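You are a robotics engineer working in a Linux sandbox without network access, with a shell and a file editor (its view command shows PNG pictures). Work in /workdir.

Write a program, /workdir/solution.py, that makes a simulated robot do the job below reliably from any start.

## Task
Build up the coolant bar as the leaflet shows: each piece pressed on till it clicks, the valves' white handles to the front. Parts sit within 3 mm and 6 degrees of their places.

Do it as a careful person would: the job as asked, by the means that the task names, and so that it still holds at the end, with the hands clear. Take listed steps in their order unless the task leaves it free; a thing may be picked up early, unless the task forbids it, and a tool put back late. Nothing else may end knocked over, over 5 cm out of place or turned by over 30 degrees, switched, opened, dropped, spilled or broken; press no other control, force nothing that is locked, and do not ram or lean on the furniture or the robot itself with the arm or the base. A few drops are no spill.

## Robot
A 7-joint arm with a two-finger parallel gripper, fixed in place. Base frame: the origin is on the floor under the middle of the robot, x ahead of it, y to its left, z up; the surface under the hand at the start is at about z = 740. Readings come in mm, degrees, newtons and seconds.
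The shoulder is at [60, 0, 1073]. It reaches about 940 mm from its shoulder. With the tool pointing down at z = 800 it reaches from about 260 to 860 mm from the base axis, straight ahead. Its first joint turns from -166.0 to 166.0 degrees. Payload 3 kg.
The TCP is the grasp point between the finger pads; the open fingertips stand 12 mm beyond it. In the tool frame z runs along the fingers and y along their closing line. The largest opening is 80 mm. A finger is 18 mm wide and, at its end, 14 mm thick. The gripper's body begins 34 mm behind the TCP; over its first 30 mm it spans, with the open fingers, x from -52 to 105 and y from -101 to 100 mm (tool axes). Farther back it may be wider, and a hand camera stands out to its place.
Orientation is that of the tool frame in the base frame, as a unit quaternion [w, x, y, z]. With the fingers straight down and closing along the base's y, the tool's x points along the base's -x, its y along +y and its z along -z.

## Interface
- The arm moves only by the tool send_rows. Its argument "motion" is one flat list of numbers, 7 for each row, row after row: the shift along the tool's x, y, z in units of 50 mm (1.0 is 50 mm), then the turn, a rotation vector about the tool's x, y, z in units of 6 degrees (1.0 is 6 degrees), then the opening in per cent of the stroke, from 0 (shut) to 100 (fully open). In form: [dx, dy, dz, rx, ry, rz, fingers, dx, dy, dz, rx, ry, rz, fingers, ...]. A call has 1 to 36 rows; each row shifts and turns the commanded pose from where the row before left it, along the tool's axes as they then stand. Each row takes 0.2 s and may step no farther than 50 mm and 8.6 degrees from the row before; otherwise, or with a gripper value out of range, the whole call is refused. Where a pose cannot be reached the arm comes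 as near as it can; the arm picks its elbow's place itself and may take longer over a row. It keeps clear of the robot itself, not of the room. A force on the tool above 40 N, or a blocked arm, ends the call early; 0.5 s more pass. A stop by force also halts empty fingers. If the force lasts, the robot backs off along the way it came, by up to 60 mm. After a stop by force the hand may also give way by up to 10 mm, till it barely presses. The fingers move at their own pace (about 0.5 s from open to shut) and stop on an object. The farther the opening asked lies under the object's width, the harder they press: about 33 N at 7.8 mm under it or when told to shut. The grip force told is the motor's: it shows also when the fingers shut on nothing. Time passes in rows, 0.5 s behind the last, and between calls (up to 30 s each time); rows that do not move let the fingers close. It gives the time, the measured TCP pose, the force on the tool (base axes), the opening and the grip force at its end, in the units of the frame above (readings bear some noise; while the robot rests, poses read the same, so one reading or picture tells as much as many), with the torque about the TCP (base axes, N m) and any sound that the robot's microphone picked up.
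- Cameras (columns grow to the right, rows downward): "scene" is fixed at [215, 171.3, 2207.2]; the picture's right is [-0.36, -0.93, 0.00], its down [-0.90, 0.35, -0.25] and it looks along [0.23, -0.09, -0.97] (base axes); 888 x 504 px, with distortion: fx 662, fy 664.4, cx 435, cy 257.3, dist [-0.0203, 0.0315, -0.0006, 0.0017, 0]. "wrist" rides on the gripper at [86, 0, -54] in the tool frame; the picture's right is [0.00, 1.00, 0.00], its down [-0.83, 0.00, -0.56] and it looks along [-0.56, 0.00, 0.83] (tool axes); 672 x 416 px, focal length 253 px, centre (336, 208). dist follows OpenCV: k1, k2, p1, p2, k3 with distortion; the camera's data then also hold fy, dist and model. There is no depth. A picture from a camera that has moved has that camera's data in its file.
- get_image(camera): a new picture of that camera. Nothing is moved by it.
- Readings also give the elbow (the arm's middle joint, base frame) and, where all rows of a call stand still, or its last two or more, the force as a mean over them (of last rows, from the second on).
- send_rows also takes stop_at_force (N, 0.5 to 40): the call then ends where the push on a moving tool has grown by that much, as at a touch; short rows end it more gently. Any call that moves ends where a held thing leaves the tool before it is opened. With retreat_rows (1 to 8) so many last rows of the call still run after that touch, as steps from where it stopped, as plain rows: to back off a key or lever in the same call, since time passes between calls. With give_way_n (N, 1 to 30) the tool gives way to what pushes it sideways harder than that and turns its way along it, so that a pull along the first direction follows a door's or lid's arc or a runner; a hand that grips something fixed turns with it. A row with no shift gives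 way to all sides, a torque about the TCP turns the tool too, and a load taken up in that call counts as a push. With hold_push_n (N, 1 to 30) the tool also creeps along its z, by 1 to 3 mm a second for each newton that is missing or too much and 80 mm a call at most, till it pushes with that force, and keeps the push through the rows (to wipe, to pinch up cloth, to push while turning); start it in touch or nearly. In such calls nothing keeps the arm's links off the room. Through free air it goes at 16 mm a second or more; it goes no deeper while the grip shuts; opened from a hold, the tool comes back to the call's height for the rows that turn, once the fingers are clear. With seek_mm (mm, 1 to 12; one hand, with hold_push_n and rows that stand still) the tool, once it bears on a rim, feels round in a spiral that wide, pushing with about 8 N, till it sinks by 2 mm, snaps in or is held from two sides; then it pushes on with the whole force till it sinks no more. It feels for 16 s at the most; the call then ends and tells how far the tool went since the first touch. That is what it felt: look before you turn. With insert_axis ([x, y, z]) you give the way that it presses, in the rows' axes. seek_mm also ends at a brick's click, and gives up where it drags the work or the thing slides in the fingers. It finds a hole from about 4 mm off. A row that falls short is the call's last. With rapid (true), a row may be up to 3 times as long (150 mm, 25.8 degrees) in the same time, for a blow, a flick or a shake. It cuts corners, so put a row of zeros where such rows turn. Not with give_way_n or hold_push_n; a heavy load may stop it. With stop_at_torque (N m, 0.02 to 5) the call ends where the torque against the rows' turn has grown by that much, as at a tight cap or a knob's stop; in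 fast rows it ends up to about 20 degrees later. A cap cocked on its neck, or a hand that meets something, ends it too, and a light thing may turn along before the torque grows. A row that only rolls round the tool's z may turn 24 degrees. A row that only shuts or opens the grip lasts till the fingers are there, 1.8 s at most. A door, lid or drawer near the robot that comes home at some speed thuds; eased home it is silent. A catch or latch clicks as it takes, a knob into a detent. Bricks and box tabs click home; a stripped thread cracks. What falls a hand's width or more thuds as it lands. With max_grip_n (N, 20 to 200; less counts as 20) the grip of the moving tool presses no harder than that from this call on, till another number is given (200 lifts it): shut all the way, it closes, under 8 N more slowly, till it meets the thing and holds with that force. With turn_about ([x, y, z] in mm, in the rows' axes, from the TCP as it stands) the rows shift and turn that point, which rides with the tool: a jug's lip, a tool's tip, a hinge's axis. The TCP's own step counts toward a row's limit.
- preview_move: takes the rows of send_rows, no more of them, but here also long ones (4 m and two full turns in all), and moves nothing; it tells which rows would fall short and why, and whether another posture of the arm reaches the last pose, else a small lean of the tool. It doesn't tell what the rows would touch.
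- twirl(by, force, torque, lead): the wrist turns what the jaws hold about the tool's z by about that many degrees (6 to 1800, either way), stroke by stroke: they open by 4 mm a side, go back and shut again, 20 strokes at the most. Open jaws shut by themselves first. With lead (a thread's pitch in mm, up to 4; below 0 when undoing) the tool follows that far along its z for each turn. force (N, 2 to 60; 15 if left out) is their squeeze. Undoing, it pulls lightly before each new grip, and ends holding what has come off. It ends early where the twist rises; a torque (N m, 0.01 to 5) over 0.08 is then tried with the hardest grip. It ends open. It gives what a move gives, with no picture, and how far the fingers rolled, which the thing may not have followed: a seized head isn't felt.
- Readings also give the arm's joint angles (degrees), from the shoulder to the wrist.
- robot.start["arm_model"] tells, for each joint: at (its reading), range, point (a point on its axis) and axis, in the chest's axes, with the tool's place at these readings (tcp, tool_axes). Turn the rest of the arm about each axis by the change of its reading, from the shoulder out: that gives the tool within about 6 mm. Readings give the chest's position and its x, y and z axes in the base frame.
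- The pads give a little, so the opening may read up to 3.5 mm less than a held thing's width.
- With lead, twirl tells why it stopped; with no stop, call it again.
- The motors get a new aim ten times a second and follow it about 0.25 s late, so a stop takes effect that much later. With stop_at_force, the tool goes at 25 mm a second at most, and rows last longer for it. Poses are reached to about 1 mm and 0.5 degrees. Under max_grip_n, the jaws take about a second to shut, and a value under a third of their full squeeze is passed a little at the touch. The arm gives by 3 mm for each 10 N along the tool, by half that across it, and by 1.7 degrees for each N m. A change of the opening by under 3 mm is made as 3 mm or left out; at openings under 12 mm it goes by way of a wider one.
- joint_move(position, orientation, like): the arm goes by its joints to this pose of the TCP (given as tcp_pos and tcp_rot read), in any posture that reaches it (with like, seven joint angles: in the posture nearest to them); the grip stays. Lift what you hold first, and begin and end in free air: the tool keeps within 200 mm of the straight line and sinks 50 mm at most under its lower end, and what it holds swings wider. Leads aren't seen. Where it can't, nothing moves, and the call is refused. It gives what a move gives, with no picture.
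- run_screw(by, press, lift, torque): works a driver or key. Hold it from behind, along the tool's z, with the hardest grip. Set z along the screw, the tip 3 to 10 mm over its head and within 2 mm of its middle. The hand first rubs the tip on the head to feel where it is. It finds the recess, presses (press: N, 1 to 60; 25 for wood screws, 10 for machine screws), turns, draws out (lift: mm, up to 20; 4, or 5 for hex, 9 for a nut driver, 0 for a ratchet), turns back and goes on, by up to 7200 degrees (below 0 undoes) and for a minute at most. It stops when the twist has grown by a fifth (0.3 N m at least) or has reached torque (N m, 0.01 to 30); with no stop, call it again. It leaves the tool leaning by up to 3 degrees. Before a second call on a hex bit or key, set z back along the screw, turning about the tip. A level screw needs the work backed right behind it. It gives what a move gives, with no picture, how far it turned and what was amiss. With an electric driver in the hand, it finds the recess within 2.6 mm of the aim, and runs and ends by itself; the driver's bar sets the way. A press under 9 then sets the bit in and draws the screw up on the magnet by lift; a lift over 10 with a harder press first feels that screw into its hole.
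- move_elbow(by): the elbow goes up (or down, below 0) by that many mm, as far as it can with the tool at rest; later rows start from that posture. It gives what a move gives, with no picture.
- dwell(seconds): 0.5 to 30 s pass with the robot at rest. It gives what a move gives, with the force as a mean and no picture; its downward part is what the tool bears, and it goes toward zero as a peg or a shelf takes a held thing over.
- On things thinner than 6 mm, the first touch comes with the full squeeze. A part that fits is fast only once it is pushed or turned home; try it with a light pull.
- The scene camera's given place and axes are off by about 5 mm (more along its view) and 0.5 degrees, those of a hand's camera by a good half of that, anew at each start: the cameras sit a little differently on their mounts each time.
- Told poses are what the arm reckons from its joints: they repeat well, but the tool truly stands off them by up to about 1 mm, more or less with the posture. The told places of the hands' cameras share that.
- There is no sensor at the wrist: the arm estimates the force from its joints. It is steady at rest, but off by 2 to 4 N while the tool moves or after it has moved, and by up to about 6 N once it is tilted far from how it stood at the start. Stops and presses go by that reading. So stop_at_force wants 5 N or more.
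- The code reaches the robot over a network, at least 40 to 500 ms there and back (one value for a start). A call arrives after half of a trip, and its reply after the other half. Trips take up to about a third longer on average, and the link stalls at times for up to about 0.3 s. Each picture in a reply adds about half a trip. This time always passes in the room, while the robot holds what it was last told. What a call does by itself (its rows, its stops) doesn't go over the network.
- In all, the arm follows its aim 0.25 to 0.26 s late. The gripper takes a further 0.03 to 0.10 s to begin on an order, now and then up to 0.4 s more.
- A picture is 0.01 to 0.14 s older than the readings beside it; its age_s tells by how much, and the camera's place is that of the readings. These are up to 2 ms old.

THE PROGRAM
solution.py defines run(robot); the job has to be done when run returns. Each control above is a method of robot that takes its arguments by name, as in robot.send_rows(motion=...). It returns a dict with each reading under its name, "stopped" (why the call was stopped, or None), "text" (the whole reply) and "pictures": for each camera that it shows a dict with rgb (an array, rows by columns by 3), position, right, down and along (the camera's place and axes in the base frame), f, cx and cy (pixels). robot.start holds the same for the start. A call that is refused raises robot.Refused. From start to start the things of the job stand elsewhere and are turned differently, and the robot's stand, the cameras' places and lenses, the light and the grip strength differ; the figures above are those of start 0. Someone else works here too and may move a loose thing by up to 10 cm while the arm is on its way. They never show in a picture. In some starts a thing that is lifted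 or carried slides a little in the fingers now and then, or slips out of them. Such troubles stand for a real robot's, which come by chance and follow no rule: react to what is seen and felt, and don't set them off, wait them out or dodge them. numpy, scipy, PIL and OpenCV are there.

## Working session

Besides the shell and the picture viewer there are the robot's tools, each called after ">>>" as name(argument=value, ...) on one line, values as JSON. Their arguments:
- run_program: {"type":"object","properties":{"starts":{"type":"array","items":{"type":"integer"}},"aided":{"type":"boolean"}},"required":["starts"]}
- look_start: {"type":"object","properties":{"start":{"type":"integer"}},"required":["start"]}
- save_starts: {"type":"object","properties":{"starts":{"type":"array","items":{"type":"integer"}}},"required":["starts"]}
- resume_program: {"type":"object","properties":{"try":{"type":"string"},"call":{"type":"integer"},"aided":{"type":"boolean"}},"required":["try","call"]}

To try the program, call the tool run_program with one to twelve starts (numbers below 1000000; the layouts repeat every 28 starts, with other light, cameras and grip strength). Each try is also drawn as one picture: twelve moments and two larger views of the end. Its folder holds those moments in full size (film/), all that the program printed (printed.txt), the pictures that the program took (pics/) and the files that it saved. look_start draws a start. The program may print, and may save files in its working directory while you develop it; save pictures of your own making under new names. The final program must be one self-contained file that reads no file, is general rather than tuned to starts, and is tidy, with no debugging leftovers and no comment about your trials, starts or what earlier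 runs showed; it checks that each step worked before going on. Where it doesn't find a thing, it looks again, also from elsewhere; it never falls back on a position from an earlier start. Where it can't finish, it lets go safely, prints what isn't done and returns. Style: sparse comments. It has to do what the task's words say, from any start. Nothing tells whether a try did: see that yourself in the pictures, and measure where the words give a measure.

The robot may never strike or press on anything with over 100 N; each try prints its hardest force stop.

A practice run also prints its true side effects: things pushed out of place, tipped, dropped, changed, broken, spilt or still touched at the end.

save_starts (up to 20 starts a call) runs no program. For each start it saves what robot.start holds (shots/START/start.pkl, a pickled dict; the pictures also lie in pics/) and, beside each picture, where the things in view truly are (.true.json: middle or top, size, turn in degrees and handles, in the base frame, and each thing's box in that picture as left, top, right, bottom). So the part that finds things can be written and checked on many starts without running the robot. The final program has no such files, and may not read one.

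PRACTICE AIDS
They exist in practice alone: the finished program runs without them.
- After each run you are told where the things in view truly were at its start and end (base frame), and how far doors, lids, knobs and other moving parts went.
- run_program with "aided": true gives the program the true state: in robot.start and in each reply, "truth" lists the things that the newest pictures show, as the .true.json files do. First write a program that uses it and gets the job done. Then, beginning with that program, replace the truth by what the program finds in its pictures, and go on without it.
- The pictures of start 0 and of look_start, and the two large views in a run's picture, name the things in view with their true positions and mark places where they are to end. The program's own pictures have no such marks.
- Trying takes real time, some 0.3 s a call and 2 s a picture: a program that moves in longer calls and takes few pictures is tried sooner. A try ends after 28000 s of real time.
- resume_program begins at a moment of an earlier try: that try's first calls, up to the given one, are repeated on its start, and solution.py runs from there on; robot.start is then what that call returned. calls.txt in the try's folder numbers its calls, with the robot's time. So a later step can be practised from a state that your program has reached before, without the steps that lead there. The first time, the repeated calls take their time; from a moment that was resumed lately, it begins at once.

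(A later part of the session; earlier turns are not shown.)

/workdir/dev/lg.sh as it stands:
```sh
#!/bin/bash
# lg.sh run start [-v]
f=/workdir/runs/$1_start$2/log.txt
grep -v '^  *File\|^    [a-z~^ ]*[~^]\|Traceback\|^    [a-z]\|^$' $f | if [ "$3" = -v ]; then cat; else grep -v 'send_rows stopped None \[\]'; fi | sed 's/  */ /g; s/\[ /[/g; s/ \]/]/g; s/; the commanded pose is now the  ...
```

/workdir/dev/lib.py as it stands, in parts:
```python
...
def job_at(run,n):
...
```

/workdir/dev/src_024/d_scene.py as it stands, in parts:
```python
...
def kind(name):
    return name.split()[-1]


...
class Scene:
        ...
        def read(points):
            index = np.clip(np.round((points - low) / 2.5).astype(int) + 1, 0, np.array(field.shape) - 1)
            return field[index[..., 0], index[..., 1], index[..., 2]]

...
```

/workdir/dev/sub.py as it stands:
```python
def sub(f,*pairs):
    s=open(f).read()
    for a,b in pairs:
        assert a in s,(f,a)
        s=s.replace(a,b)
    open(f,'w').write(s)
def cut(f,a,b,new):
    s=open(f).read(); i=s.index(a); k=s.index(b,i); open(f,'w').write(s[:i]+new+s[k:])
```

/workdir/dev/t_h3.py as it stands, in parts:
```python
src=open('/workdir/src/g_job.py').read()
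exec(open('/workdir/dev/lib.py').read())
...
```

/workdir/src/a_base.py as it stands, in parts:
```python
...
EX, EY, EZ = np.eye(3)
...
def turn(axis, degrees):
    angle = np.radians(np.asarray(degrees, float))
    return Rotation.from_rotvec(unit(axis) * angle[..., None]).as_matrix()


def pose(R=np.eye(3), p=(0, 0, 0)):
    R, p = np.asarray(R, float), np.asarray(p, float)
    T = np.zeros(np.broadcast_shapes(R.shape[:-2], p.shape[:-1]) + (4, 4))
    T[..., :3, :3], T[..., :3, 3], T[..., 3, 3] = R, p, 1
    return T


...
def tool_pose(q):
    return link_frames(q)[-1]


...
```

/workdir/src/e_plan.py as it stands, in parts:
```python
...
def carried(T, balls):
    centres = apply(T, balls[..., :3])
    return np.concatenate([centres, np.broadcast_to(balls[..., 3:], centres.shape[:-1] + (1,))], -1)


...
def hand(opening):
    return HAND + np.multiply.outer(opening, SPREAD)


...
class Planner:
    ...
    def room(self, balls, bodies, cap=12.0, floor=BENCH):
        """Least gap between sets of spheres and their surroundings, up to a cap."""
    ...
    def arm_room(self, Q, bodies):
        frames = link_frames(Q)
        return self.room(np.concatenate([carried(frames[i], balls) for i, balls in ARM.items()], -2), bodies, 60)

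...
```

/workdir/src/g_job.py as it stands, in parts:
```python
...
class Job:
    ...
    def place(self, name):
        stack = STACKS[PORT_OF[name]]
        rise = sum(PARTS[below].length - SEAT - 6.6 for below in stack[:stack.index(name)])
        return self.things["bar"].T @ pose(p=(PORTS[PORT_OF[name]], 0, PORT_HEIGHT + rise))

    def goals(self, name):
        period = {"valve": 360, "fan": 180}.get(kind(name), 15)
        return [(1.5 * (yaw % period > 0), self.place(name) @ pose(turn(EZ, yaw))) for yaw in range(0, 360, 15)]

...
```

```bash
cd /workdir && sort -n /tmp/f0.txt /tmp/f1.txt | cut -c1-200; dev/lg.sh 028 86 | grep -B7 -m2 "take TROUBLE\|mount TROUBLE\|true_up TROUBLE" | cut -c1-260 | head -24
```

```text
0 | [595.   0.] | c8.3 off15 t75 | None | parked c9.7 off15 t75 | parked c10.5 off0 t60 | g c8.3 w6 t45 | r c6.7 w22 t60 | y c4.8 w22 t60
1 | [594.  50.] | None | None | parked c10.1 off-15 t90 | parked c11.1 off0 t60 | g c8.8 w6 t45 | r c6.6 w22 t60 | y c5.5 w22 t60
2 | [420. 492.] | c13.4 off0 t90 | c13.4 off0 t90 | parked c8.9 off0 t90 | parked c8.9 off0 t90 | g c7.9 w22 t60 | r c6.2 w22 t60 | y c5.4 w22 t60
3 | [457. 526.] | c8.3 off0 t60 | c8.3 off0 t60 | g c8.0 w22 t60 | r c6.3 w22 t60 | y c5.3 w22 t60
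4 | [493. 491.] | None | None | g c8.1 w6 t45 | r c6.1 w22 t60 | y c4.9 w22 t60
5 | [526. 386.] | c9.7 off15 t68 | c9.9 off0 t75 | g c7.9 w6 t45 | r c8.5 w6 t45 | y c4.9 w22 t60
6 | [ 385. -457.] | None | None | g c7.2 w22 t60 | r c8.5 w6 t45 | y c4.5 w22 t60
7 | [386. 597.] | c7.6 off0 t52 | c7.6 off0 t52 | g c6.4 w22 t60 | r c5.6 w22 t60 | y c8.1 w6 t45
8 | [527. 456.] | None | None | parked c9.0 off0 t60 | parked c9.0 off0 t60 | g c7.8 w6 t45 | r c7.1 w22 t60 | y c4.8 w22 t60
9 | [745. -51.] | None | None | parked c9.8 off0 t90 | parked c9.8 off0 t90 | g c7.8 w6 t45 | r c8.2 w6 t45 | y c5.2 w22 t60
10 | [455. 456.] | c7.7 off0 t60 | c7.7 off0 t60 | g c8.4 w6 t45 | r c6.7 w22 t60 | y c5.3 w22 t60
11 | [525. 528.] | c10.1 off0 t53 | c10.1 off0 t53 | g c7.8 w6 t45 | r c6.7 w22 t60 | y c5.0 w22 t60
12 | [562. 420.] | c9.2 off0 t90 | c9.2 off0 t90 | g c7.7 w6 t45 | r c8.2 w6 t45 | y c4.6 w22 t60
13 | [595. 250.] | c9.6 off0 t97 | c9.6 off0 t97 | g c5.6 w22 t60 | r c5.7 w22 t60 | y c8.9 w6 t45
14 | [563. 420.] | c7.6 off0 t60 | c7.6 off0 t60 | g c7.4 w22 t60 | r c8.0 w6 t45 | y c4.6 w22 t60
15 | [ 594. -150.] | c6.3 off0 t60 | c6.3 off0 t60 | g c6.9 w22 t60 | r c5.1 w22 t60 | y c4.4 w22 t60
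16 | [492. 422.] | c11.0 off15 t90 | c9.7 off0 t97 | g c7.9 w6 t45 | r c6.8 w22 t60 | y c4.8 w22 t60
18 | [455. 456.] | c10.1 off-15 t82 | c12.6 off0 t90 | parked c9.0 off0 t90 | parked c9.0 off0 t90 | g c8.2 w6 t45 | r c6.1 w22 t60 | y c4.9 w22 t60
19 | [422. 490.] | c8.2 off0 t90 | c8.2 off0 t90 | g c7.9 w22 t60 | r c6.2 w22 t60 | y c5.5 w22 t60
20 | [563. 350.] | c8.2 off30 t75 | c9.2 off0 t90 | g c7.3 w22 t60 | r c8.2 w6 t45 | y c4.7 w22 t60
21 | [492. 492.] | None | None | parked c9.4 off-15 t90 | parked c9.1 off0 t98 | g c8.1 w6 t45 | r c6.2 w22 t60 | y c4.9 w22 t60
22 | [526. 456.] | None | None | g c7.8 w6 t45 | r c6.7 w22 t60 | y c4.7 w22 t60
23 | [526. 527.] | c8.9 off0 t98 | c8.9 off0 t98 | g c7.8 w6 t45 | r c6.1 w22 t60 | y c4.8 w22 t60
24 | [562. 421.] | c7.1 off0 t60 | c7.1 off0 t60 | g c7.4 w22 t60 | r c8.0 w6 t45 | y c4.6 w22 t60
25 | [563. 420.] | None | None | parked c8.8 off0 t60 | parked c8.8 off0 t60 | g c7.7 w22 t60 | r c8.2 w6 t45 | y c4.9 w22 t60
26 | [456. 455.] | c8.8 off0 t90 | c8.8 off0 t90 | g c8.4 w6 t45 | r c6.7 w22 t60 | y c5.4 w22 t60
27 | [527. 386.] | c13.5 off0 t98 | c13.5 off0 t98 | parked c9.0 off15 t75 | parked c9.3 off0 t75 | g c7.8 w6 t45 | r c8.5 w6 t45 | y c4.6 w22 t60
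 783 c462 plan -> fan c11.6(1.7,4.5) lean-90 z7 w25/36 tilt16 1s
 790 c466 close_on -> w 24.7 F [0.4 -0.3 1.9]
 792 c467 mount 
 796 c468 joint_move REFUSED it found no way there; nothing moved [11.6 48. 0.7 55. 13.5 84.8 31.1] [50.5 36.2 -21.9 84.6 -35.7 76.3 -43.6] [776.9 201.4 1006.2] [690.4 256.5 1007.9]
 799 c469 joint_move REFUSED it found no way there; nothing moved [9.4 50.5 0.7 42.6 13.2 94.8 31.2] [48.6 38.6 -21.4 75.9 -35.7 82.6 -43.2] [783.9 175. 1060.3] [709. 253.9 1044.6]
 799 c469 joint_move REFUSED it found no way there; nothing moved [9.4 50.5 0.7 42.6 13.2 94.8 31.2] [48.7 37.4 -22.8 76.7 -37.3 83. -43.1] [783.9 175. 1060.3] [713. 237.1 1060.5]
 799 c469 joint_move REFUSED it found no way there; nothing moved [9.4 50.5 0.7 42.6 13.2 94.8 31.2] [47.1 38.3 -22.8 75. -38.5 81.1 -42.5] [783.9 175. 1060.3] [731.5 227.7 1066.7]
 799 c469 mount TROUBLE the robot found no way to a pose
--
 1106 c655 plan -> jet c8.7(0.7,3.5) lean-98 z6 w25/36 tilt8 1s
 1114 c660 close_on -> w 24.7 F [1.8 0. 4.]
 1116 c661 mount 
 1122 c663 joint_move REFUSED it found no way there; nothing moved [14. 45.9 1.3 42.2 2.1 99. 21.8] [43.4 30.7 -10.4 76.5 -41. 90.3 -51.9] [760.7 194.5 1113.9] [679.8 263.2 1109.6]
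 1122 c663 joint_move REFUSED it found no way there; nothing moved [14. 45.9 1.3 42.2 2.1 99. 21.8] [42.8 31.7 -9.2 75.9 -41. 88.8 -52.5] [760.7 194.5 1113.9] [683.9 273.5 1100.3]
 1122 c663 joint_move REFUSED it found no way there; nothing moved [14. 45.9 1.3 42.2 2.1 99. 21.8] [44.1 32.4 -7.4 73.8 -42.4 90.8 -52.2] [760.7 194.5 1113.9] [673.6 301.5 1108.6]
 1122 c663 joint_move REFUSED it found no way there; nothing moved [14. 45.9 1.3 42.2 2.1 99. 21.8] [42. 30.5 -5.8 75.3 -42.9 87.6 -53.] [760.7 194.5 1113.9] [681.6 297.8 1117.1]
 1122 c663 mount TROUBLE the robot found no way to a pose
```

```bash
cd /workdir && python3 - <<'E'
exec(open('dev/sub.py').read())
sub('src/g_job.py',('''        period = {"valve": 360, "fan": 180}.get(kind(name), 15)
        return [(1.5 * (yaw % period > 0), self.place(name) @ pose(turn(EZ, yaw))) for yaw in range(0, 360, 15)]''',
'''        """Poses for a part on its ball, each with a cost. Turning the fan afterwards drags its valve round."""
        period, cost = {"valve": (360, 1.5), "fan": (180, 8)}.get(kind(name), (15, 0))
        return [(cost * (yaw % period > 0), self.place(name) @ pose(turn(EZ, yaw))) for yaw in range(0, 360, 15)]'''))
E
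cat > dev/t_ref.py <<'E'
exec(open('/workdir/dev/lib.py').read())
import re,os
for r in sorted(glob.glob('/workdir/runs/02[3-9]*')):
    if not os.path.exists(r+'/log.txt'): continue
    L=open(r+'/log.txt').read().splitlines(); n=1; seen=set(); lastc=None
    for l in L:
        m=re.search(r'-> v(\d+)',l)
        if m: n=int(m[1])
        if 'REFUSED' in l and l.split()[1]!=lastc:
            lastc=l.split()[1]
            a,b=[np.array(x.split(),float) for x in re.findall(r'\[([^\]]*)\]',l)[:2]]
            j,v,d=job_at(os.path.basename(r),n); Q=np.linspace(a,b,20); T=tool_pose(Q); P=T[:,:3,3]
            bodies=[]
            print(r[-11:],lastc,l.split('REFUSED')[1][:22],'z',P[[0,-1],2].round(),'sink',round(P[[0,-1],2].min()-P[:,2].min()),'bulge',round(np.linalg.norm(P-np.linspace(P[0],P[-1],20),axis=1).max()),'arm',j.planner.arm_room(Q,[]).min().round(),'hand',j.planner.room(carried(T,hand(25)),[],200).min().round(),a.round().astype(int),b.round().astype(int))
E
OMP_NUM_THREADS=1 python3 dev/t_ref.py | cut -c1-200 | head -30
```

```text
023_start67 c360  it found no way there z [895. 933.] sink 0 bulge 18 arm 60.0 hand 96.0 [  65   32  -32  115  -73   33 -122] [ 102   45  -60  110 -118   13 -192]
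023_start72 c492  it found no way there z [1423. 1500.] sink 0 bulge 10 arm 60.0 hand 200.0 [  5  -9  83  82 -53 113 -58] [ 13 -32  81  82 -62 120 -58]
028_start86 c468  it found no way there z [1006. 1008.] sink 27 bulge 29 arm 60.0 hand 131.0 [12 48  1 55 14 85 31] [ 50  36 -22  85 -36  76 -44]
028_start86 c469  it found no way there z [1061. 1045.] sink 22 bulge 31 arm 60.0 hand 136.0 [ 9 50  1 43 13 95 31] [ 49  39 -21  76 -36  83 -43]
028_start86 c663  it found no way there z [1113. 1110.] sink 14 bulge 16 arm 60.0 hand 165.0 [14 46  1 42  2 99 22] [ 43  31 -10  76 -41  90 -52]
028_start95 c384  it found no way there z [892. 965.] sink 0 bulge 22 arm 60.0 hand 101.0 [  62   32  -31  114  -70   30 -126] [ 103   45  -63  108 -111    9 -200]
```

```bash
cd /workdir && cat src/a_base.py > solution.py && cat >> solution.py <<'E'
def run(robot):
    np.set_printoptions(precision=0, suppress=True)
    q0 = np.array(robot.start["joint angles"]); print(q0)
    goal = np.array([43.4, 30.7, -10.4, 76.5, -41., 90.3, -51.9])
    def go(q):
        T = tool_pose(q); x, y, z, w = Rotation.from_matrix(T[:3, :3]).as_quat().tolist()
        try:
            o = robot.joint_move(position=T[:3, 3].tolist(), orientation=[w, x, y, z], like=q.tolist()); print('ok', q, np.array(o['joint angles'])); return True
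        except robot.Refused as e: print('refused', q)
    go(goal)
    for t in (0.5, 0.75, 1): go(q0 + t * (goal - q0))
E
sed -n 661,664p runs/028_start86/calls.txt
```

```text
661 1116.4 s send_rows
662 1120.5 s joint_move
663 1122.0 s joint_move
664 1126.8 s send_rows
```

>>> resume_program(try="028_start86", call=663, aided=true)

```text
start 86: the program ran to its end; ended at 1128 s after 4 calls; force stops 2, the hardest at 44 N; side effects: cb jet is still touched; picture: runs/029_start86/film.png
truly, at the start (base frame, mm): blanking cap middle [129.0, 658.0, 752.0], turned 90.0 degrees; red valve middle [276.0, 837.0, 781.0], turned -66.0 degrees; green valve middle [199.0, 705.0, 755.0], turned -163.0 degrees; yellow valve middle [308.0, 766.0, 781.0], turned -54.0 degrees; long jointed pipe middle [643.0, 294.0, 823.0], turned -41.0 degrees; short jointed pipe middle [587.0, 407.0, 753.0], turned 30.0 degrees; medium jointed pipe middle [509.0, 334.0, 753.0], turned -67.0 degrees; jet nozzle middle [802.0, 206.0, 749.0], turned 26.0 degrees; fan nozzle middle [769.0, 335.0, 750.0], turned 70.0 degrees; rose nozzle middle [513.0, 217.0, 755.0], turned 135.0 degrees
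truly, at the end (base frame, mm): blanking cap middle [398.0, 514.0, 803.0], turned 31.0 degrees; red valve middle [346.0, 555.0, 819.0], turned -48.0 degrees; green valve middle [438.0, 463.0, 819.0], turned -43.0 degrees; yellow valve middle [484.0, 417.0, 820.0], turned -45.0 degrees; long jointed pipe middle [352.0, 560.0, 906.0], turned -91.0 degrees; short jointed pipe middle [444.0, 470.0, 863.0], turned -90.0 degrees; medium jointed pipe middle [490.0, 423.0, 885.0], turned 32.0 degrees; jet nozzle middle [683.0, 269.0, 1090.0], turned 116.0 degrees; fan nozzle middle [288.0, 418.0, 750.0], turned -73.0 degrees; rose nozzle middle [490.0, 423.0, 941.0], turned -33.0 degrees; pipe board middle [617.0, 264.0, 751.0], turned -41.0 degrees; leaflet middle [651.0, 607.0, 873.0], turned -42.0 degrees
[14. 46.  1. 42.  2. 99. 22.]
refused [ 43.  31. -10.  76. -41.  90. -52.]
ok [ 29.  38.  -5.  59. -19.  95. -15.] [ 29.  38.  -4.  59. -20.  95. -15.]
ok [ 36.  34.  -7.  68. -30.  92. -33.] [ 36.  35.  -7.  68. -31.  93. -33.]
ok [ 43.  31. -10.  76. -41.  90. -52.] [ 44.  31. -11.  77. -41.  90. -52.]
```

```bash
cd /workdir; wc -l src/*.py; cat mk.sh; cat src/f_arm.py
```

```text
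   240 src/a_base.py
   118 src/b_shapes.py
   233 src/c_vision.py
   405 src/d_scene.py
   397 src/e_plan.py
   116 src/f_arm.py
   641 src/g_job.py
  2150 total
#!/bin/bash
cd /workdir; cat src/[a-y]_*.py > solution.py
[ "$1" = final ] || cat dev/hook.py >> solution.py
python3 -m py_compile solution.py && python3 -c "exec(open('solution.py').read())" && wc -l solution.py


# ---------------------------------------------------------------- moving

class Arm:
    """The latest readings, and the pose that the robot has been told to hold: its aim."""

    def __init__(self, robot):
        self.robot, self.opening, self.clicked = robot, 80.0, False
        self.read(robot.start)
        self.aim = self.T

    def read(self, reply):
        w, x, y, z = reply["tcp_rot"]
        self.T = pose(Rotation.from_quat([x, y, z, w]).as_matrix(), reply["tcp_pos"])
        self.q, self.force, self.width = np.array(reply["joint angles"]), np.array(reply["force"]), reply["width"]
        heard = " ".join(row for row in reply.get("text", "").splitlines() if row.startswith("heard"))
        if "snap" in heard or "pop" in heard:
            self.clicked = heard.rfind("snap") > heard.rfind("pop")
        self.stopped = reply.get("stopped")
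        if self.stopped:
            self.aim = self.T

    @property
    def holds(self):
        return self.opening == 0 and self.width > 3

    def call(self, control, aim, **arguments):
        try:
            reply = getattr(self.robot, control)(**arguments)
        except self.robot.Refused as refusal:
            raise Refusal(f"a move was refused: {refusal}")
        self.aim = aim
        self.read(reply)
        if self.stopped and "stop_at_force" not in arguments:
            raise Trouble(f"a move was stopped: {self.stopped}")

    def send(self, path, **options):
        """Leads the aim along these poses."""
        for first in range(0, len(path), 36):
            part = path[first:first + 36]
            steps = inverse(np.concatenate([self.aim[None], part[:-1]])) @ part
            rows = np.column_stack([steps[:, :3, 3] / 50, rotvec(steps[:, :3, :3]) / 6,
                                    np.full(len(part), min(self.opening / 0.8, 100))])
            self.call("send_rows", part[-1], motion=rows.ravel().tolist(), **options)
            if self.stopped:
                return

    def aim_for(self, T):
        return pose(T[:3, :3] @ self.T[:3, :3].T @ self.aim[:3, :3], T[:3, 3] + self.aim[:3, 3] - self.T[:3, 3])

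    def toward(self, T, mm=20, **options):
        """Goes straight toward T, by so many mm a row. Returns False if the arm falls short."""
        self.send(line(self.aim, self.aim_for(T), mm, min(mm, 6)), **options)
        if self.stopped or apart(self.T, T)[0] < 8:
            return True
        self.aim = self.T
        return False

    def move(self, T, mm=20, **options):
        if not self.toward(T, mm, **options):
            raise Trouble("the arm fell short")

    def settle(self, T, mm=12):
        for _ in range(3):
            self.move(T, mm)
            shift, rot = apart(self.T, T)
            if shift < 0.45 and rot < 0.35:
                break

    def grip(self, opening):
        if opening != self.opening:
            self.opening = opening
            self.send(np.array([self.aim] * 2))

    def travel(self, route):
        for goal in route:
            for q in strides(self.q, goal):
                T = tool_pose(q)
                x, y, z, w = Rotation.from_matrix(T[:3, :3]).as_quat().tolist()
                self.call("joint_move", T, position=T[:3, 3].tolist(), orientation=[w, x, y, z], like=q.tolist())
        self.call("dwell", self.aim, seconds=0.5)

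    def touch(self):
        """Comes down onto something just below, until it bears a few newtons. Returns whether it does."""
        idle = self.force[2]
        for _ in range(9):
            self.send(shifted(self.aim, -EZ)[None])
            if self.force[2] - idle > 5:
                return True
        return False

    def press(self, home):
        """Pushes straight down toward a tool pose until there is a click, then takes the load off.

        It gives up early if the part bears on top of the ball instead of going over it.
        """
        free_aim, idle = self.aim_for(home), self.force
        lead, height = np.zeros(6), self.T[2, 3] - home[2, 3]
        self.clicked = False
        while not self.clicked:
            push, above = self.force[2] - idle[2], self.T[2, 3] - home[2, 3]
            if push > 8 and above > 8.8 or np.linalg.norm(self.force - idle) > 31 or above < -5 or height < -30:
                break
            height -= 2.5 if push < 10 else 1.5
            lead += 0.7 * np.r_[(home - self.T)[:2, 3], 0, rotvec(home[:3, :3] @ self.T[:3, :3].T)]
            lead = np.clip(lead, -0.6 - 0.15 * max(push, 0), 0.6 + 0.15 * max(push, 0))
            aim = pose(twist(lead)[:3, :3] @ free_aim[:3, :3], free_aim[:3, 3] + lead[:3] + height * EZ)
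            try:
                self.send(line(self.aim, aim, 1.3))
            except Trouble:
                if not self.clicked:  # the jolt of the click itself may stop the move
                    raise
        rest = self.T[2, 3] - home[2, 3] + 0.03 * (self.force[2] - idle[2])
        self.send(line(self.aim, shifted(free_aim, rest * EZ), 3))
        return self.clicked
```

```bash
cd /workdir; cat src/g_job.py
```

```text
# ---------------------------------------------------------------- the job

STACKS = {BLACK: ["cap"], RED: ["red valve", "long pipe", "jet"], GREEN: ["green valve", "short pipe", "fan"],
          YELLOW: ["yellow valve", "medium pipe", "rose"]}
STEPS = [["cap"], ["red valve", "green valve", "yellow valve"], ["short pipe", "medium pipe", "long pipe"],
         ["fan", "rose", "jet"]]
PORT_OF = {name: port for port, stack in STACKS.items() for name in stack}
ENDS = [stack[-1] for stack in STACKS.values()]

# Camera stations: mm ahead of the robot and left of the bar's middle, height, bearing and pitch.
OVERVIEW = [(430, -35, 1130, 0, 56), (430, 295, 1130, 15, 56), (720, 305, 1170, 190, 90), (720, -35, 1170, 180, 90),
            (720, -375, 1170, 170, 90), (430, -365, 1130, -15, 56)]
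OUTSKIRTS = [(500, -600, 1130, -40, 70), (330, -250, 1130, -20, 85), (330, 0, 1130, 0, 85), (330, 250, 1130, 20, 85),
             (500, 550, 1130, 40, 70), (650, 150, 1130, 30, 56), (650, -200, 1130, -30, 56)]


@dataclass
class Load:
    name: str
    grip: np.ndarray
    width: float
    opening: float
    share: float = 0.0


class Job:
    def __init__(self, robot):
        self.robot, self.arm, self.lens, self.load = robot, Arm(robot), None, None
        self.bearing = bench_heading(robot.start["pictures"]["scene"])
        self.scene = Scene(self.bearing)
        self.things, self.mounted = self.scene.things, self.scene.mounted
        self.planner = Planner(self.scene, self.arm)
        self.shunned = {name: [] for name in PARTS}
        self.shifts, self.judged = dict.fromkeys(PARTS, 0), dict.fromkeys(PARTS, np.zeros(3))
        self.unchecked, self.touched, self.reviews = [], False, 0

    # ---- where things belong

    def place(self, name):
        stack = STACKS[PORT_OF[name]]
        rise = sum(PARTS[below].length - SEAT - 6.6 for below in stack[:stack.index(name)])
        return self.things["bar"].T @ pose(p=(PORTS[PORT_OF[name]], 0, PORT_HEIGHT + rise))

    def goals(self, name):
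        """Poses for a part on its ball, each with a cost. Turning the fan afterwards drags its valve round."""
        period, cost = {"valve": (360, 1.5), "fan": (180, 8)}.get(kind(name), (15, 0))
        return [(cost * (yaw % period > 0), self.place(name) @ pose(turn(EZ, yaw))) for yaw in range(0, 360, 15)]

    def stack(self, port):
        return [name for name in STACKS[port] if name in self.mounted]

    def ball(self, name):
        """Where the ball is that a part sits on, or is next to go on."""
        names = self.stack(PORT_OF[name])
        for below in names[:STACKS[PORT_OF[name]].index(name)][-1:]:
            return apply(self.things[below].T, (PARTS[below].length - 6.6) * EZ)
        return apply(self.things["bar"].T, (PORTS[PORT_OF[name]], 0, PORT_HEIGHT + SEAT))

    def rise(self, name):
        return apply(self.things[name].T, SEAT * EZ)[2] - self.ball(name)[2]

    def righted(self, name, keep_spin=False):
        """The pose that a mounted part should have, at the height of the ball below it."""
        T, place = self.things[name].T, self.place(name)
        R = swing(T[:3, 2], EZ) @ T[:3, :3]
        if keyed(name) and not keep_spin:
            flipped = name == "fan" and R[:, 0] @ place[:3, 0] < 0
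            R = place[:3, :3] @ turn(EZ, 180 * flipped)
        return pose(R, np.r_[place[:2, 3], self.ball(name)[2] - SEAT])

    def unseated(self, name):
        """How far a mounted part stands too high on its ball, as a share of what is let pass."""
        return self.rise(name) / (1.5 if name == self.stack(PORT_OF[name])[-1] else 3.5)

    def misfit(self, name):
        """How far a mounted part is off its place, as a share of what is let pass."""
        T, right, shape = self.things[name].T, self.righted(name), PARTS[name]
        awaits = name not in ENDS and name == self.stack(PORT_OF[name])[-1]
        point = EZ * (shape.length - 6.6) if awaits else shape.middle
        offset = np.linalg.norm(apply(T - right, point)[:2])
        return max(offset / (1.4 if awaits else 1.7), apart(T, right)[1] / 3.4, self.unseated(name))

    # ---- moving and looking

    def travel(self, q):
        """Goes to a posture by its joints; where the robot refuses that, by a higher way or in a straight line."""
        balls, bodies = hand(self.arm.width), self.scene.others()
        if self.load:
            balls = np.r_[balls, carried(inverse(self.load.grip), hull(PARTS[self.load.name]))]
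        for leeway in range(4):
            try:
                return self.arm.travel(self.planner.route(self.arm.q, q, balls, bodies, leeway))
            except Refusal:
                pass
        self.planner.refused.append(q)
        path = line(self.arm.T, tool_pose(q), 8, 4)
        track = follow(self.arm.q, path)
        if track is None or min(self.planner.room(carried(path, balls), bodies).min(),
                                self.planner.arm_room(track, bodies).min()) < 10:
            raise Trouble("the robot found no way to a pose")
        self.arm.move(path[-1])

    def view(self):
        picture = self.robot.get_image(camera="wrist")["pictures"]["wrist"]
        self.lens = self.lens or Lens(picture["rgb"])
        return View(picture, self.arm.width, self.lens)

    def look(self, choices):
        """A picture from the first of these tool poses that is within easy reach, in a list; or none."""
        bodies = self.scene.others()
        for limit in (3, 14):
            for T in choices:
                if self.planner.room(carried(T[None], hand(80)), bodies, 20)[0] > 15:
                    found = self.planner.posture(T, [], bodies)
                    if found and found[0] < limit:
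                        self.travel(found[1])
                        return [self.view()]
        return []

    def tour(self, stations):
        bar, views = self.things["bar"].T, []
        for ahead, left, height, bearing, pitch in stations:
            spot = bar[:3, 1] * ahead + bar[:3, 0] * (bar[:3, 0] @ bar[:3, 3] - left)
            views += self.look([camera_at(spot * scale + height * EZ, heading(bar[:3, 1]) + bearing, pitch)
                                for scale in (1, 0.92, 0.84)])
        if not views:
            raise Trouble("the bench could not be looked at")
        return views

    def find_bar(self):
        for aside in (0, 30, -30, 60, -60, 100, -100, 140, -140):
            bearing = self.bearing + aside
            views = self.look([camera_at(level(bearing) * 430 + 1130 * EZ, bearing, 56)])
            if views and self.scene.find_bar(views):
                self.scene.centre_on(heading(self.things["bar"].middle))
                return
        raise Trouble("the bar was not found")

    def calibrate(self, views):
        joints = [free(body) if name in PARTS else flat(body, 0.4) for name, body in self.things.items()]
        adjust(views, joints, self.scene.others(), (6, 4, 3, 2, 2), wobble=0.4, calibrate=True)
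        for view in views:
            view.mask_hand()

    def first_survey(self):
        self.find_bar()
        views = self.tour(OVERVIEW)
        self.scene.find_bar(views)
        self.scene.find_boards(views)
        self.calibrate(views)
        self.scene.find_all(views)
        top, back = apply(self.things["bar"].T, PORT_HEIGHT * EZ), heading(self.things["bar"].T[:3, 1])
        for bearing, pitch in ((-75, 56), (0, 30), (75, 56), (180, 80)):
            views += self.look([vantage(top, back + bearing + aside, pitch, distance)
                                for distance in (190, 240, 300) for aside in (0, 15, -15)])
        self.calibrate(views)
        self.survey(views)

    def survey(self, views=None):
        """Finds all loose things anew."""
        self.arm.grip(80)
        views = views or self.tour(OVERVIEW)
        if self.scene.find_all(views):
            self.scene.find_all(views + self.tour(OUTSKIRTS))

    # ---- the stacks on the bar

    def fit_stack(self, names, views, lift=0.3, spinning=tuple(PARTS)):
        """Fits a stack as a chain of ball joints, with the pictures tied to the bar. Returns each part's share."""
        bodies = [self.things[name] for name in names]
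        joints = [([self.things["bar"]], pose(), np.zeros(6))]
        for i, (name, body) in enumerate(zip(names, bodies)):
            joints.append((bodies[i:], pose(p=apply(body.T, SEAT * EZ)), np.array([0.03, 0.03, lift, 5, 5, 0])))
            if keyed(name) and name in spinning:
                joints.append(([body], body.T, np.array([0, 0, 0, 0, 0, 10])))
        return adjust(views, joints, self.scene.others(), (7, 5, 3, 2, 2), wobble=1.0)[1:]

    def rechain(self, port, views=(), perched=None):
        """Seats each part of a stack on the ball below it; with views, at the tilt that they show."""
        for name in self.stack(port):
            body, ball = self.things[name], self.ball(name) + PERCH * EZ * (name == perched)
            body.T = shifted(body.T, ball - apply(body.T, SEAT * EZ))
            if views:
                leans = corners(np.arange(-40, 41, 2.5), np.arange(-40, 41, 2.5), (0,))
                R = turn(leans + 1e-6 * EX, np.linalg.norm(leans, axis=1)) @ swing(body.T[:3, 2], EZ) @ body.T[:3, :3]
                poses = pose(R, ball - SEAT * R[:, :, 2])
                body.T = poses[filling(name, poses, views).argmax()]

    def best_fit(self, port, views, perched=None):
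        """Fits a stack from several first guesses. Returns the parts' shares and poses."""
        names, fits = self.stack(port), []
        self.rechain(port, perched=perched)
        for tries in range(4):
            if tries == 2:
                if max(min(shares) for shares, _ in fits) > 0.65:
                    break
                self.rechain(port, views, perched)
            for name in filter(keyed, names if tries else ()):
                spin(self.things[name], views)
            fits.append((self.fit_stack(names, views, 1 if perched else 0.3), [self.things[name].T for name in names]))
        return max(fits, key=lambda fit: sum(fit[0]))

    def inspect(self, port):
        """Measures a stack from two sides. Parts that are not on it no longer count as mounted."""
        names = self.stack(port)
        top = apply(self.place(names[-1]), PARTS[names[-1]].length * EZ)
        span, back = top[2] - BENCH - 40, heading(self.things["bar"].T[:3, 1])
        self.arm.grip(80)
        views = []
        for side in np.array([1, -1]) * (np.sign(self.arm.T[:3, 0] @ self.things["bar"].T[:3, 0]) or 1):
            views += self.look([vantage(top - span * 0.4 * EZ, back + side * bearing, pitch, 125 + 0.45 * span + extra)
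                                for extra in (0, 40, 90) for pitch in (36, 48) for bearing in (42, 28, 56)])
        if not views:
            raise Trouble("a stack could not be looked at")
        shares, poses = self.best_fit(port, views)
        for name in [name for name, share in zip(names, shares) if share < 0.6][:1]:
            other = self.best_fit(port, views, perched=name)
            shares, poses = other if sum(other[0]) > sum(shares) + 0.15 else (shares, poses)
        for name, T in zip(names, poses):
            self.things[name].T = T
        for i, share in enumerate(self.fit_stack(names, views, lift=1.5)):
            if share < 0.35:
                self.mounted -= set(names[i:])
                raise Trouble(f"the {names[i]} is not on its ball")

    def straighten(self, name, keep_spin):
        """Steers a part just pressed on to its place, by sight. The fingers hide a nozzle, so its pipe is watched."""
        body, port = self.things[name], PORT_OF[name]
        names = [other for other in self.stack(port) if other not in ENDS]
        spinning = [name] if angle(self.arm.T[:3, 2], -EZ) < 50 else []
        for _ in range(3 * bool(names)):
            view = self.view()
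            if self.fit_stack(names, [view], spinning=spinning)[-1] < 0.45:
                break
            self.rechain(port)
            right = self.righted(name, keep_spin)
            ends = np.outer((SEAT, body.shape.length), EZ)
            if np.linalg.norm(apply(right - body.T, ends)[:, :2], axis=1).max() < 0.6 and apart(right, body.T)[1] < 1.2:
                break
            goal = right @ inverse(body.T) @ self.arm.T
            if self.grazed(port, line(goal, backed(goal, FAR), 12), 0.5):
                break
            self.steer(name, right, view.shift)

    def grazed(self, port, path, margin):
        """The other stacks that the hand comes close to along these poses."""
        balls = carried(path, hand(self.arm.width + 11))
        return [other for other in STACKS if other != port and any(
            (self.things[name].distance(balls[..., :3]) - balls[..., 3]).min() < margin for name in self.stack(other))]

    def recheck(self, ports):
        self.unchecked += [port for port in ports if port not in self.unchecked]

    def steer(self, name, T, shift):
        """Moves the gripped part of a stack to a pose. One that is not clicked home is lifted and pressed on anew."""
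        arm, body, names = self.arm, self.things[name], self.stack(PORT_OF[name])
        goal = shifted(T @ inverse(body.T) @ shifted(arm.T, shift), -shift)
        arm.move(shifted(goal, self.rise(name) * EZ), 3)
        if not arm.clicked:
            arm.move(shifted(goal, (PERCH + 1) * EZ), 3)
            arm.press(goal)
        body.T = T
        for below in (self.things[other] for other in names[:names.index(name)][-1:]):
            foot = apply(below.T, SEAT * EZ)
            below.T = turned(below.T, swing(below.T[:3, 2], apply(T, SEAT * EZ) - foot), foot)
        self.rechain(PORT_OF[name])

    def trim(self, name):
        """Grips a mounted part again and sets it right. Returns whether it could be reached."""
        right, body = self.righted(name), self.things[name]
        plan = self.planner.plan(name, nudge=right @ inverse(body.T), shun=self.shunned[name])
        if plan is None:
            return False
        self.shunned[name].append(plan.start.T)
        self.touched = True
        self.arm.grip(plan.opening)
        self.travel(plan.start.back)
        self.arm.move(backed(plan.start.T, NEAR))
        shift = self.anchor(self.view(), PORT_OF[name])
        self.close_on(name, plan, shift)
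        self.arm.clicked = self.unseated(name) < 1
        self.steer(name, right, shift)
        self.let_go(plan.opening)
        return True

    def true_up(self, port):
        for tries in range(7 * bool(self.stack(port))):
            self.inspect(port)
            askew = [name for name in self.stack(port) if self.misfit(name) > (1 if tries < 3 else 1.25)]
            if tries == 6 or not any(self.trim(name) for name in askew):
                return

    def anchor(self, view, port):
        """How far the hand truly is off its told place, judged by the bar and a stack on it."""
        bodies = [self.things[name] for name in ["bar"] + self.stack(port)]
        others = self.scene.others()
< truncated lines 299-328 >
...elf.arm.T, FAR - 25))

    def watch(self, name, plan):
        """Two pictures on the way in, to check a loose part and its neighbours."""
        self.arm.grip(plan.opening)
        self.travel(plan.start.back)
        views, middle = [], self.things[name].middle
        for distance in (FAR, NEAR):
            if views:
                self.arm.move(backed(plan.start.T, distance))
            views.append(self.view())
            if self.scene.disturbed(views[-1], middle):
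                raise Trouble("something has been moved")
        self.scene.find_close(name, views)
        if name not in self.things:
            raise Trouble(f"the {name} is not where it was")

    def take(self, name, plan, goals):
        """Picks a part up. Returns False if, seen from close by, it can't be taken to these goals."""
        for _ in range(3):
            self.watch(name, plan)
            earlier, plan = plan, self.planner.plan(name, goals, like=plan.start.T, shun=self.shunned[name])
            shift, rot = apart(plan.start.T, earlier.start.T) if plan else (np.inf, np.inf)
            if shift < 16 and rot < 20:
                break
            self.arm.move(backed(earlier.start.T, FAR))
            if plan is None:
                return False
        else:
            raise Trouble(f"the {name} could not be made out")
        self.shunned[name].append(plan.start.T)
        self.arm.move(backed(plan.start.T, NEAR))
        self.close_on(name, plan)
        self.load, self.arm.clicked = Load(name, plan.grip, plan.width, plan.opening), False
        del self.things[name]
        self.arm.toward(shifted(self.arm.T, LIFT * EZ), 10)
        return True

    def in_hand(self, view):
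        """Where the tool is in the held part's frame, and the share of the part's outline that bears this out."""
        load, tool = self.load, view.tool
        shape, ribbed = PARTS[load.name], kind(load.name) == "pipe"
        held, pads = tool @ inverse(load.grip), backed(tool, -4)
        gripped = apply(inverse(held), pads[:3, 3])
        face = apply(tool, corners(np.linspace(-9, 9, 5), (view.width / 2,), np.linspace(-6, 12, 4)))

        def merit(poses):
            slides = np.linalg.norm(apply(poses, gripped) - pads[:3, 3], axis=1)
            gaps = shape.distances(apply(inverse(poses), face)).min((1, 2))
            costs = slides / 60 + angle(poses[:, :3, 2], held[:3, 2]) / 400 + np.clip(np.abs(gaps) - 1, 0, 1.5) / 5
            return filling(load.name, poses, [view]) - costs

        def fit(T):
            body = Body(Shape([piece for piece in shape.pieces if piece[0] != WHITE]), T)
            joint = [body], pads, np.array([1, 0.3, 1, 0.3, 2, 0.3])
            share = adjust([view], [joint], self.scene.others(), (10, 7, 5, 3, 2, 2))[0]
            return share * (1 if ribbed else 0.5) + merit(body.T[None])[0], body.T, share

        score, T, share = fit(held)
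        fits = [(score + 0.25, T, share) if share > 0.3 else (score, held, share)]
        if share < 0.6 or abs(view.width - load.width) > 2.5:
            guesses = [shifted(held, slide * held[:3, 2]) for slide in (-20, -15, -10, -5, 5, 10, 15, 20) * ribbed]
            for tilt in range(-90, 91, 15):
                slides = corners(np.arange(-18, 19, 2), np.arange(-12, 27, 2), (tilt - 5, tilt, tilt + 5))
                poses = pads @ pose(turn(EY, slides[:, 2]), slides[:, [0, 0, 1]] * (1, 0, 1)) @ inverse(pads) @ held
                guesses.append(poses[merit(poses).argmax()])
            fits += [found for found in map(fit, guesses) if found[2] > 0.45]
        _, T, share = max(fits, key=lambda found: found[0])
        if np.linalg.norm(gripped) < 20 and apart(T, held)[1] < 9:
            T = shifted(held, apply(T, SEAT * EZ) - apply(held, SEAT * EZ))
        return inverse(T) @ tool, share

    def holds_fast(self, view):
        """Measures the part in the hand anew, and tells whether it still sits about as it did."""
        load = self.load
        if not self.arm.holds:
            raise Trouble(f"the {load.name} has slipped out")
        before, (load.grip, share) = load.grip, self.in_hand(view)
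        load.share = max(load.share, share)
        load.width, load.opening = self.arm.width + 0.5, max(load.opening, self.arm.width + 6)
        shift, rot = apart(load.grip, before)
        return shift < 3.5 and rot < 5

    def carry(self, goals):
        """Brings the held part over one of these goals, and returns that."""
        load = self.load
        for _ in range(3):
            stance = self.planner.landing(load.name, load.grip, load.width, load.opening, goals)
            if stance is None:
                break
            self.travel(stance.up)
            goal = stance.T @ inverse(load.grip)
            if self.holds_fast(self.view()):
                return goal
        raise Trouble(f"the {load.name} can't be set down as it is held")

    def mount(self):
        """Presses the held part onto its ball."""
        arm, load, name = self.arm, self.load, self.load.name
        port = PORT_OF[name]
        for _ in range(3):
            home = self.carry(self.goals(name))
            home = pose(home[:3, :3], self.ball(name) - SEAT * EZ)
            arm.move(shifted(home @ load.grip, 24 * EZ), 1.5, stop_at_force=7)
            if arm.stopped:
                raise Trouble(f"the {name} did not get down to its ball")
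            view = self.view()
            if self.holds_fast(view):
                break
            arm.move(shifted(arm.T, (LIFT - 24) * EZ), 12)
        else:
            raise Trouble(f"the {name} keeps sliding in the fingers")
        if load.share < 0.25 and self.shifts[name] < 4:
            self.shifts[name] += 2
            raise Trouble(f"the {name} can't be made out in the fingers")
        T = shifted(home @ load.grip, -self.anchor(view, port))
        self.touched = True
        depth = level(heading(T[:3, 3] - view.eye))  # the one way in which the picture can't place the part
        for offset in (0, 2.6, -2.6):
            arm.move(shifted(arm.T, max(T[2, 3] + 14 - arm.T[2, 3], 0) * EZ), 6)
            arm.settle(shifted(T, 14 * EZ + offset * depth), 6)
            if arm.press(shifted(T, offset * depth)):
                break
        else:
            raise Trouble(f"the {name} did not click")
        self.things[name] = Body(PARTS[name], home)
        self.mounted.add(name)
        self.load, self.shunned[name] = None, []
        self.straighten(name, apart(home, self.righted(name))[1] > 10)
        self.recheck([port] + self.grazed(port, line(arm.T, backed(arm.T, FAR), 12), 5))
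        self.let_go(load.opening)

    def park(self):
        """Puts the held part down on a free stretch of the bench."""
        arm, load = self.arm, self.load
        goal = self.carry(self.planner.parking(load.name, load.grip))
        arm.move(goal @ load.grip, 3, stop_at_force=7)
        self.things[load.name] = Body(PARTS[load.name], self.scene.rested(load.name, arm.T @ inverse(load.grip)))
        self.shunned[load.name] = []
        self.let_go(load.opening)

    def relocate(self, name):
        """Lifts a part to a free stretch of the bench. Returns whether there was a way to try."""
        goals = self.planner.parking(name)
        plan = self.planner.plan(name, goals, shun=self.shunned[name])
        if plan and self.take(name, plan, goals):
            self.park()
        return plan is not None

    def push(self, name, on_top=False):
        """Slides a part out of a corner, from behind or by its top. Returns whether there was a way to try."""
        arm, plan = self.arm, self.planner.shove(name, on_top)
        if plan:
            self.watch(name, plan)
            arm.move(backed(plan.start.T, FAR))
            plan = self.planner.shove(name, on_top)
        if plan is None:
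            return False
        arm.grip(plan.opening)
        self.travel(plan.start.back)
        self.reach(plan.start.T, name)
        if not on_top or arm.touch():
            stroke = (plan.end.T - plan.start.T)[:3, 3] * (1, 1, 0)
            arm.send(line(arm.aim, shifted(arm.aim, stroke), 4), stop_at_force=15 if on_top else 9)
            arm.move(shifted(arm.T, 6 * EZ if on_top else -2 * unit(stroke)), 3)
        self.let_go(plan.opening)
        self.survey()
        return True

    def stroke(self, name):
        return self.push(name, on_top=True)

    def loosen(self, names):
        """Makes one of these parts easier to take: by lifting it, by sliding it, or by clearing a neighbour away."""
        loose = [name for name in PARTS if name in self.things and name not in self.mounted]
        beside = [other for other in loose for name in names if other not in names
                  and self.things[other].distance(self.things[name].middle[None])[0] < 70]
        for way, choice in ((self.relocate, names), (self.push, names), (self.relocate, beside), (self.stroke, names)):
            for name in choice:
                if self.shifts[name] < 16 and way(name):
                    self.shifts[name] += 1
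                    return True
        return False

    # ---- the order of work

    def outlook(self, name, last=False):
        """A planner for the bench as it will be when this part's turn comes, or when it is the last of its step."""
        order = [n for step in STEPS for n in sorted(step, key=lambda n: last and n == name)]
        scene = copy.copy(self.scene)
        scene.things = {**self.things, **{n: Body(PARTS[n], self.place(n)) for n in order[:order.index(name)]}}
        return Planner(scene, self.arm)

    def clear_ahead(self, name):
        """Moves a part now if the stacks would later stand in the way of taking it."""
        plan, later = self.outlook(name).plan(name, self.goals(name)), self.outlook(name, last=True)
        if self.shifts[name] < 12 and (plan is None or plan.cost > 14 and self.shifts[name] < 2):
            self.shifts[name] += 1
            if self.relocate(name) or not (plan or later.plan(name, later.parking(name))) and self.loosen([name]):
                return
        self.judged[name] = self.things[name].middle

    def advance(self, names):
        """Mounts one of these parts, or makes one of them easier to take."""
        for name in names:
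            plan = self.planner.plan(name, self.goals(name), shun=self.shunned[name])
            if plan:
                if self.take(name, plan, self.goals(name)):
                    self.mount()
                else:
                    self.loosen([name])
                return
        if not self.loosen(names):
            raise Trouble(f"the {names[0]} can't be reached")

    def search_place(self, name):
        """Has a part that is neither in the hand nor on the bench looked for on its own ball."""
        self.things[name] = Body(PARTS[name], self.place(name))
        self.mounted.add(name)
        self.recheck([PORT_OF[name]])

    def proceed(self):
        """Does the next thing that is to be done. Returns False if there is none."""
        waiting = [[name for name in step if name not in self.mounted] for step in STEPS]
        loose = list(itertools.chain(*waiting))
        unjudged = [name for name in loose if name in self.things
                    and np.linalg.norm(self.things[name].middle - self.judged[name]) > 8]
        if "bar" not in self.things:
            self.first_survey()
        elif self.unchecked:
            self.true_up(self.unchecked[0])
            del self.unchecked[0]
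        elif unjudged:
            self.clear_ahead(unjudged[0])
        elif loose:
            due = next(step for step in waiting if step)
            found = [name for name in due if name in self.things]
            if found:
                self.advance(found)
            else:
                self.search_place(due[0])
        elif self.reviews < (3 if self.touched else 1):
            self.touched, self.reviews = False, self.reviews + 1
            self.recheck(STACKS)
        else:
            return False
        return True

    def withdraw(self):
        """Gets the hand out into free air by the clearest way, and empties it."""
        arm, bodies = self.arm, self.scene.others()
        if self.load and arm.holds and not arm.clicked:
            arm.toward(shifted(arm.T, 30 * EZ), 2, stop_at_force=12 + np.clip(arm.force[2], 0, 20))
            if not arm.stopped:
                return self.park()
        if self.load and apart(arm.T @ inverse(self.load.grip), self.place(self.load.name))[0] < 15:
            self.search_place(self.load.name)
        self.load = None
        if arm.holds:
            arm.grip(min(arm.width + 9, 80))
        balls, back = hand(arm.width), -arm.T[:3, 2]
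        if self.planner.room(carried(arm.T[None], hand(80)), bodies, 30)[0] < 25:
            paths = [line(arm.T, shifted(arm.T, 70 * unit(way)), 7) for way in (back, EZ, back + EZ, back + 0.3 * EZ)]
            rooms = [self.planner.room(carried(path, balls), bodies, 15).sum() - 100 * (follow(arm.q, path) is None)
                     for path in paths]
            arm.toward(paths[int(np.argmax(rooms))][-1], 6, stop_at_force=20)

    def recover(self):
        self.withdraw()
        if "bar" in self.things:
            self.survey()
            self.recheck(filter(self.stack, STACKS))

    def build(self):
        troubles, most, shaken = 0, 0, False
        while troubles < 14:
            try:
                if shaken:
                    self.recover()
                    shaken = False
                elif not self.proceed():
                    break
            except Trouble as trouble:
                print(f"Trying again: {trouble}.")
                troubles, shaken = troubles + 1, True
            if not self.unchecked and len(self.mounted) > most:
                troubles, most = 0, len(self.mounted)
        self.finish()

    def set_down(self):
        """The last resort with a part in the hand: lowers it until it touches, and lets go."""
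        if self.load:
            self.arm.toward(shifted(self.arm.T, (BENCH - self.arm.T[2, 3]) * EZ), 5, stop_at_force=7)
            self.let_go(self.load.opening)

    def stand_clear(self):
        if "bar" in self.things:
            self.tour(OVERVIEW[:1])

    def finish(self):
        """Leaves the hand empty and clear, and tells what isn't done."""
        for step in (self.withdraw, self.set_down, self.stand_clear):
            try:
                step()
            except Trouble as trouble:
                print(f"While drawing back: {trouble}.")
        faults = [f"the {name} is not on" for name in PARTS if name not in self.mounted]
        faults += [f"the {name} sits askew" for name in self.mounted if self.misfit(name) > 1.6]
        faults += [f"the {STACKS[port][0]}'s stack is unchecked" for port in self.unchecked]
        print("Not done: " + ", ".join(faults) + "." if faults else "The coolant bar is built.")


def run(robot):
    Job(robot).build()
```

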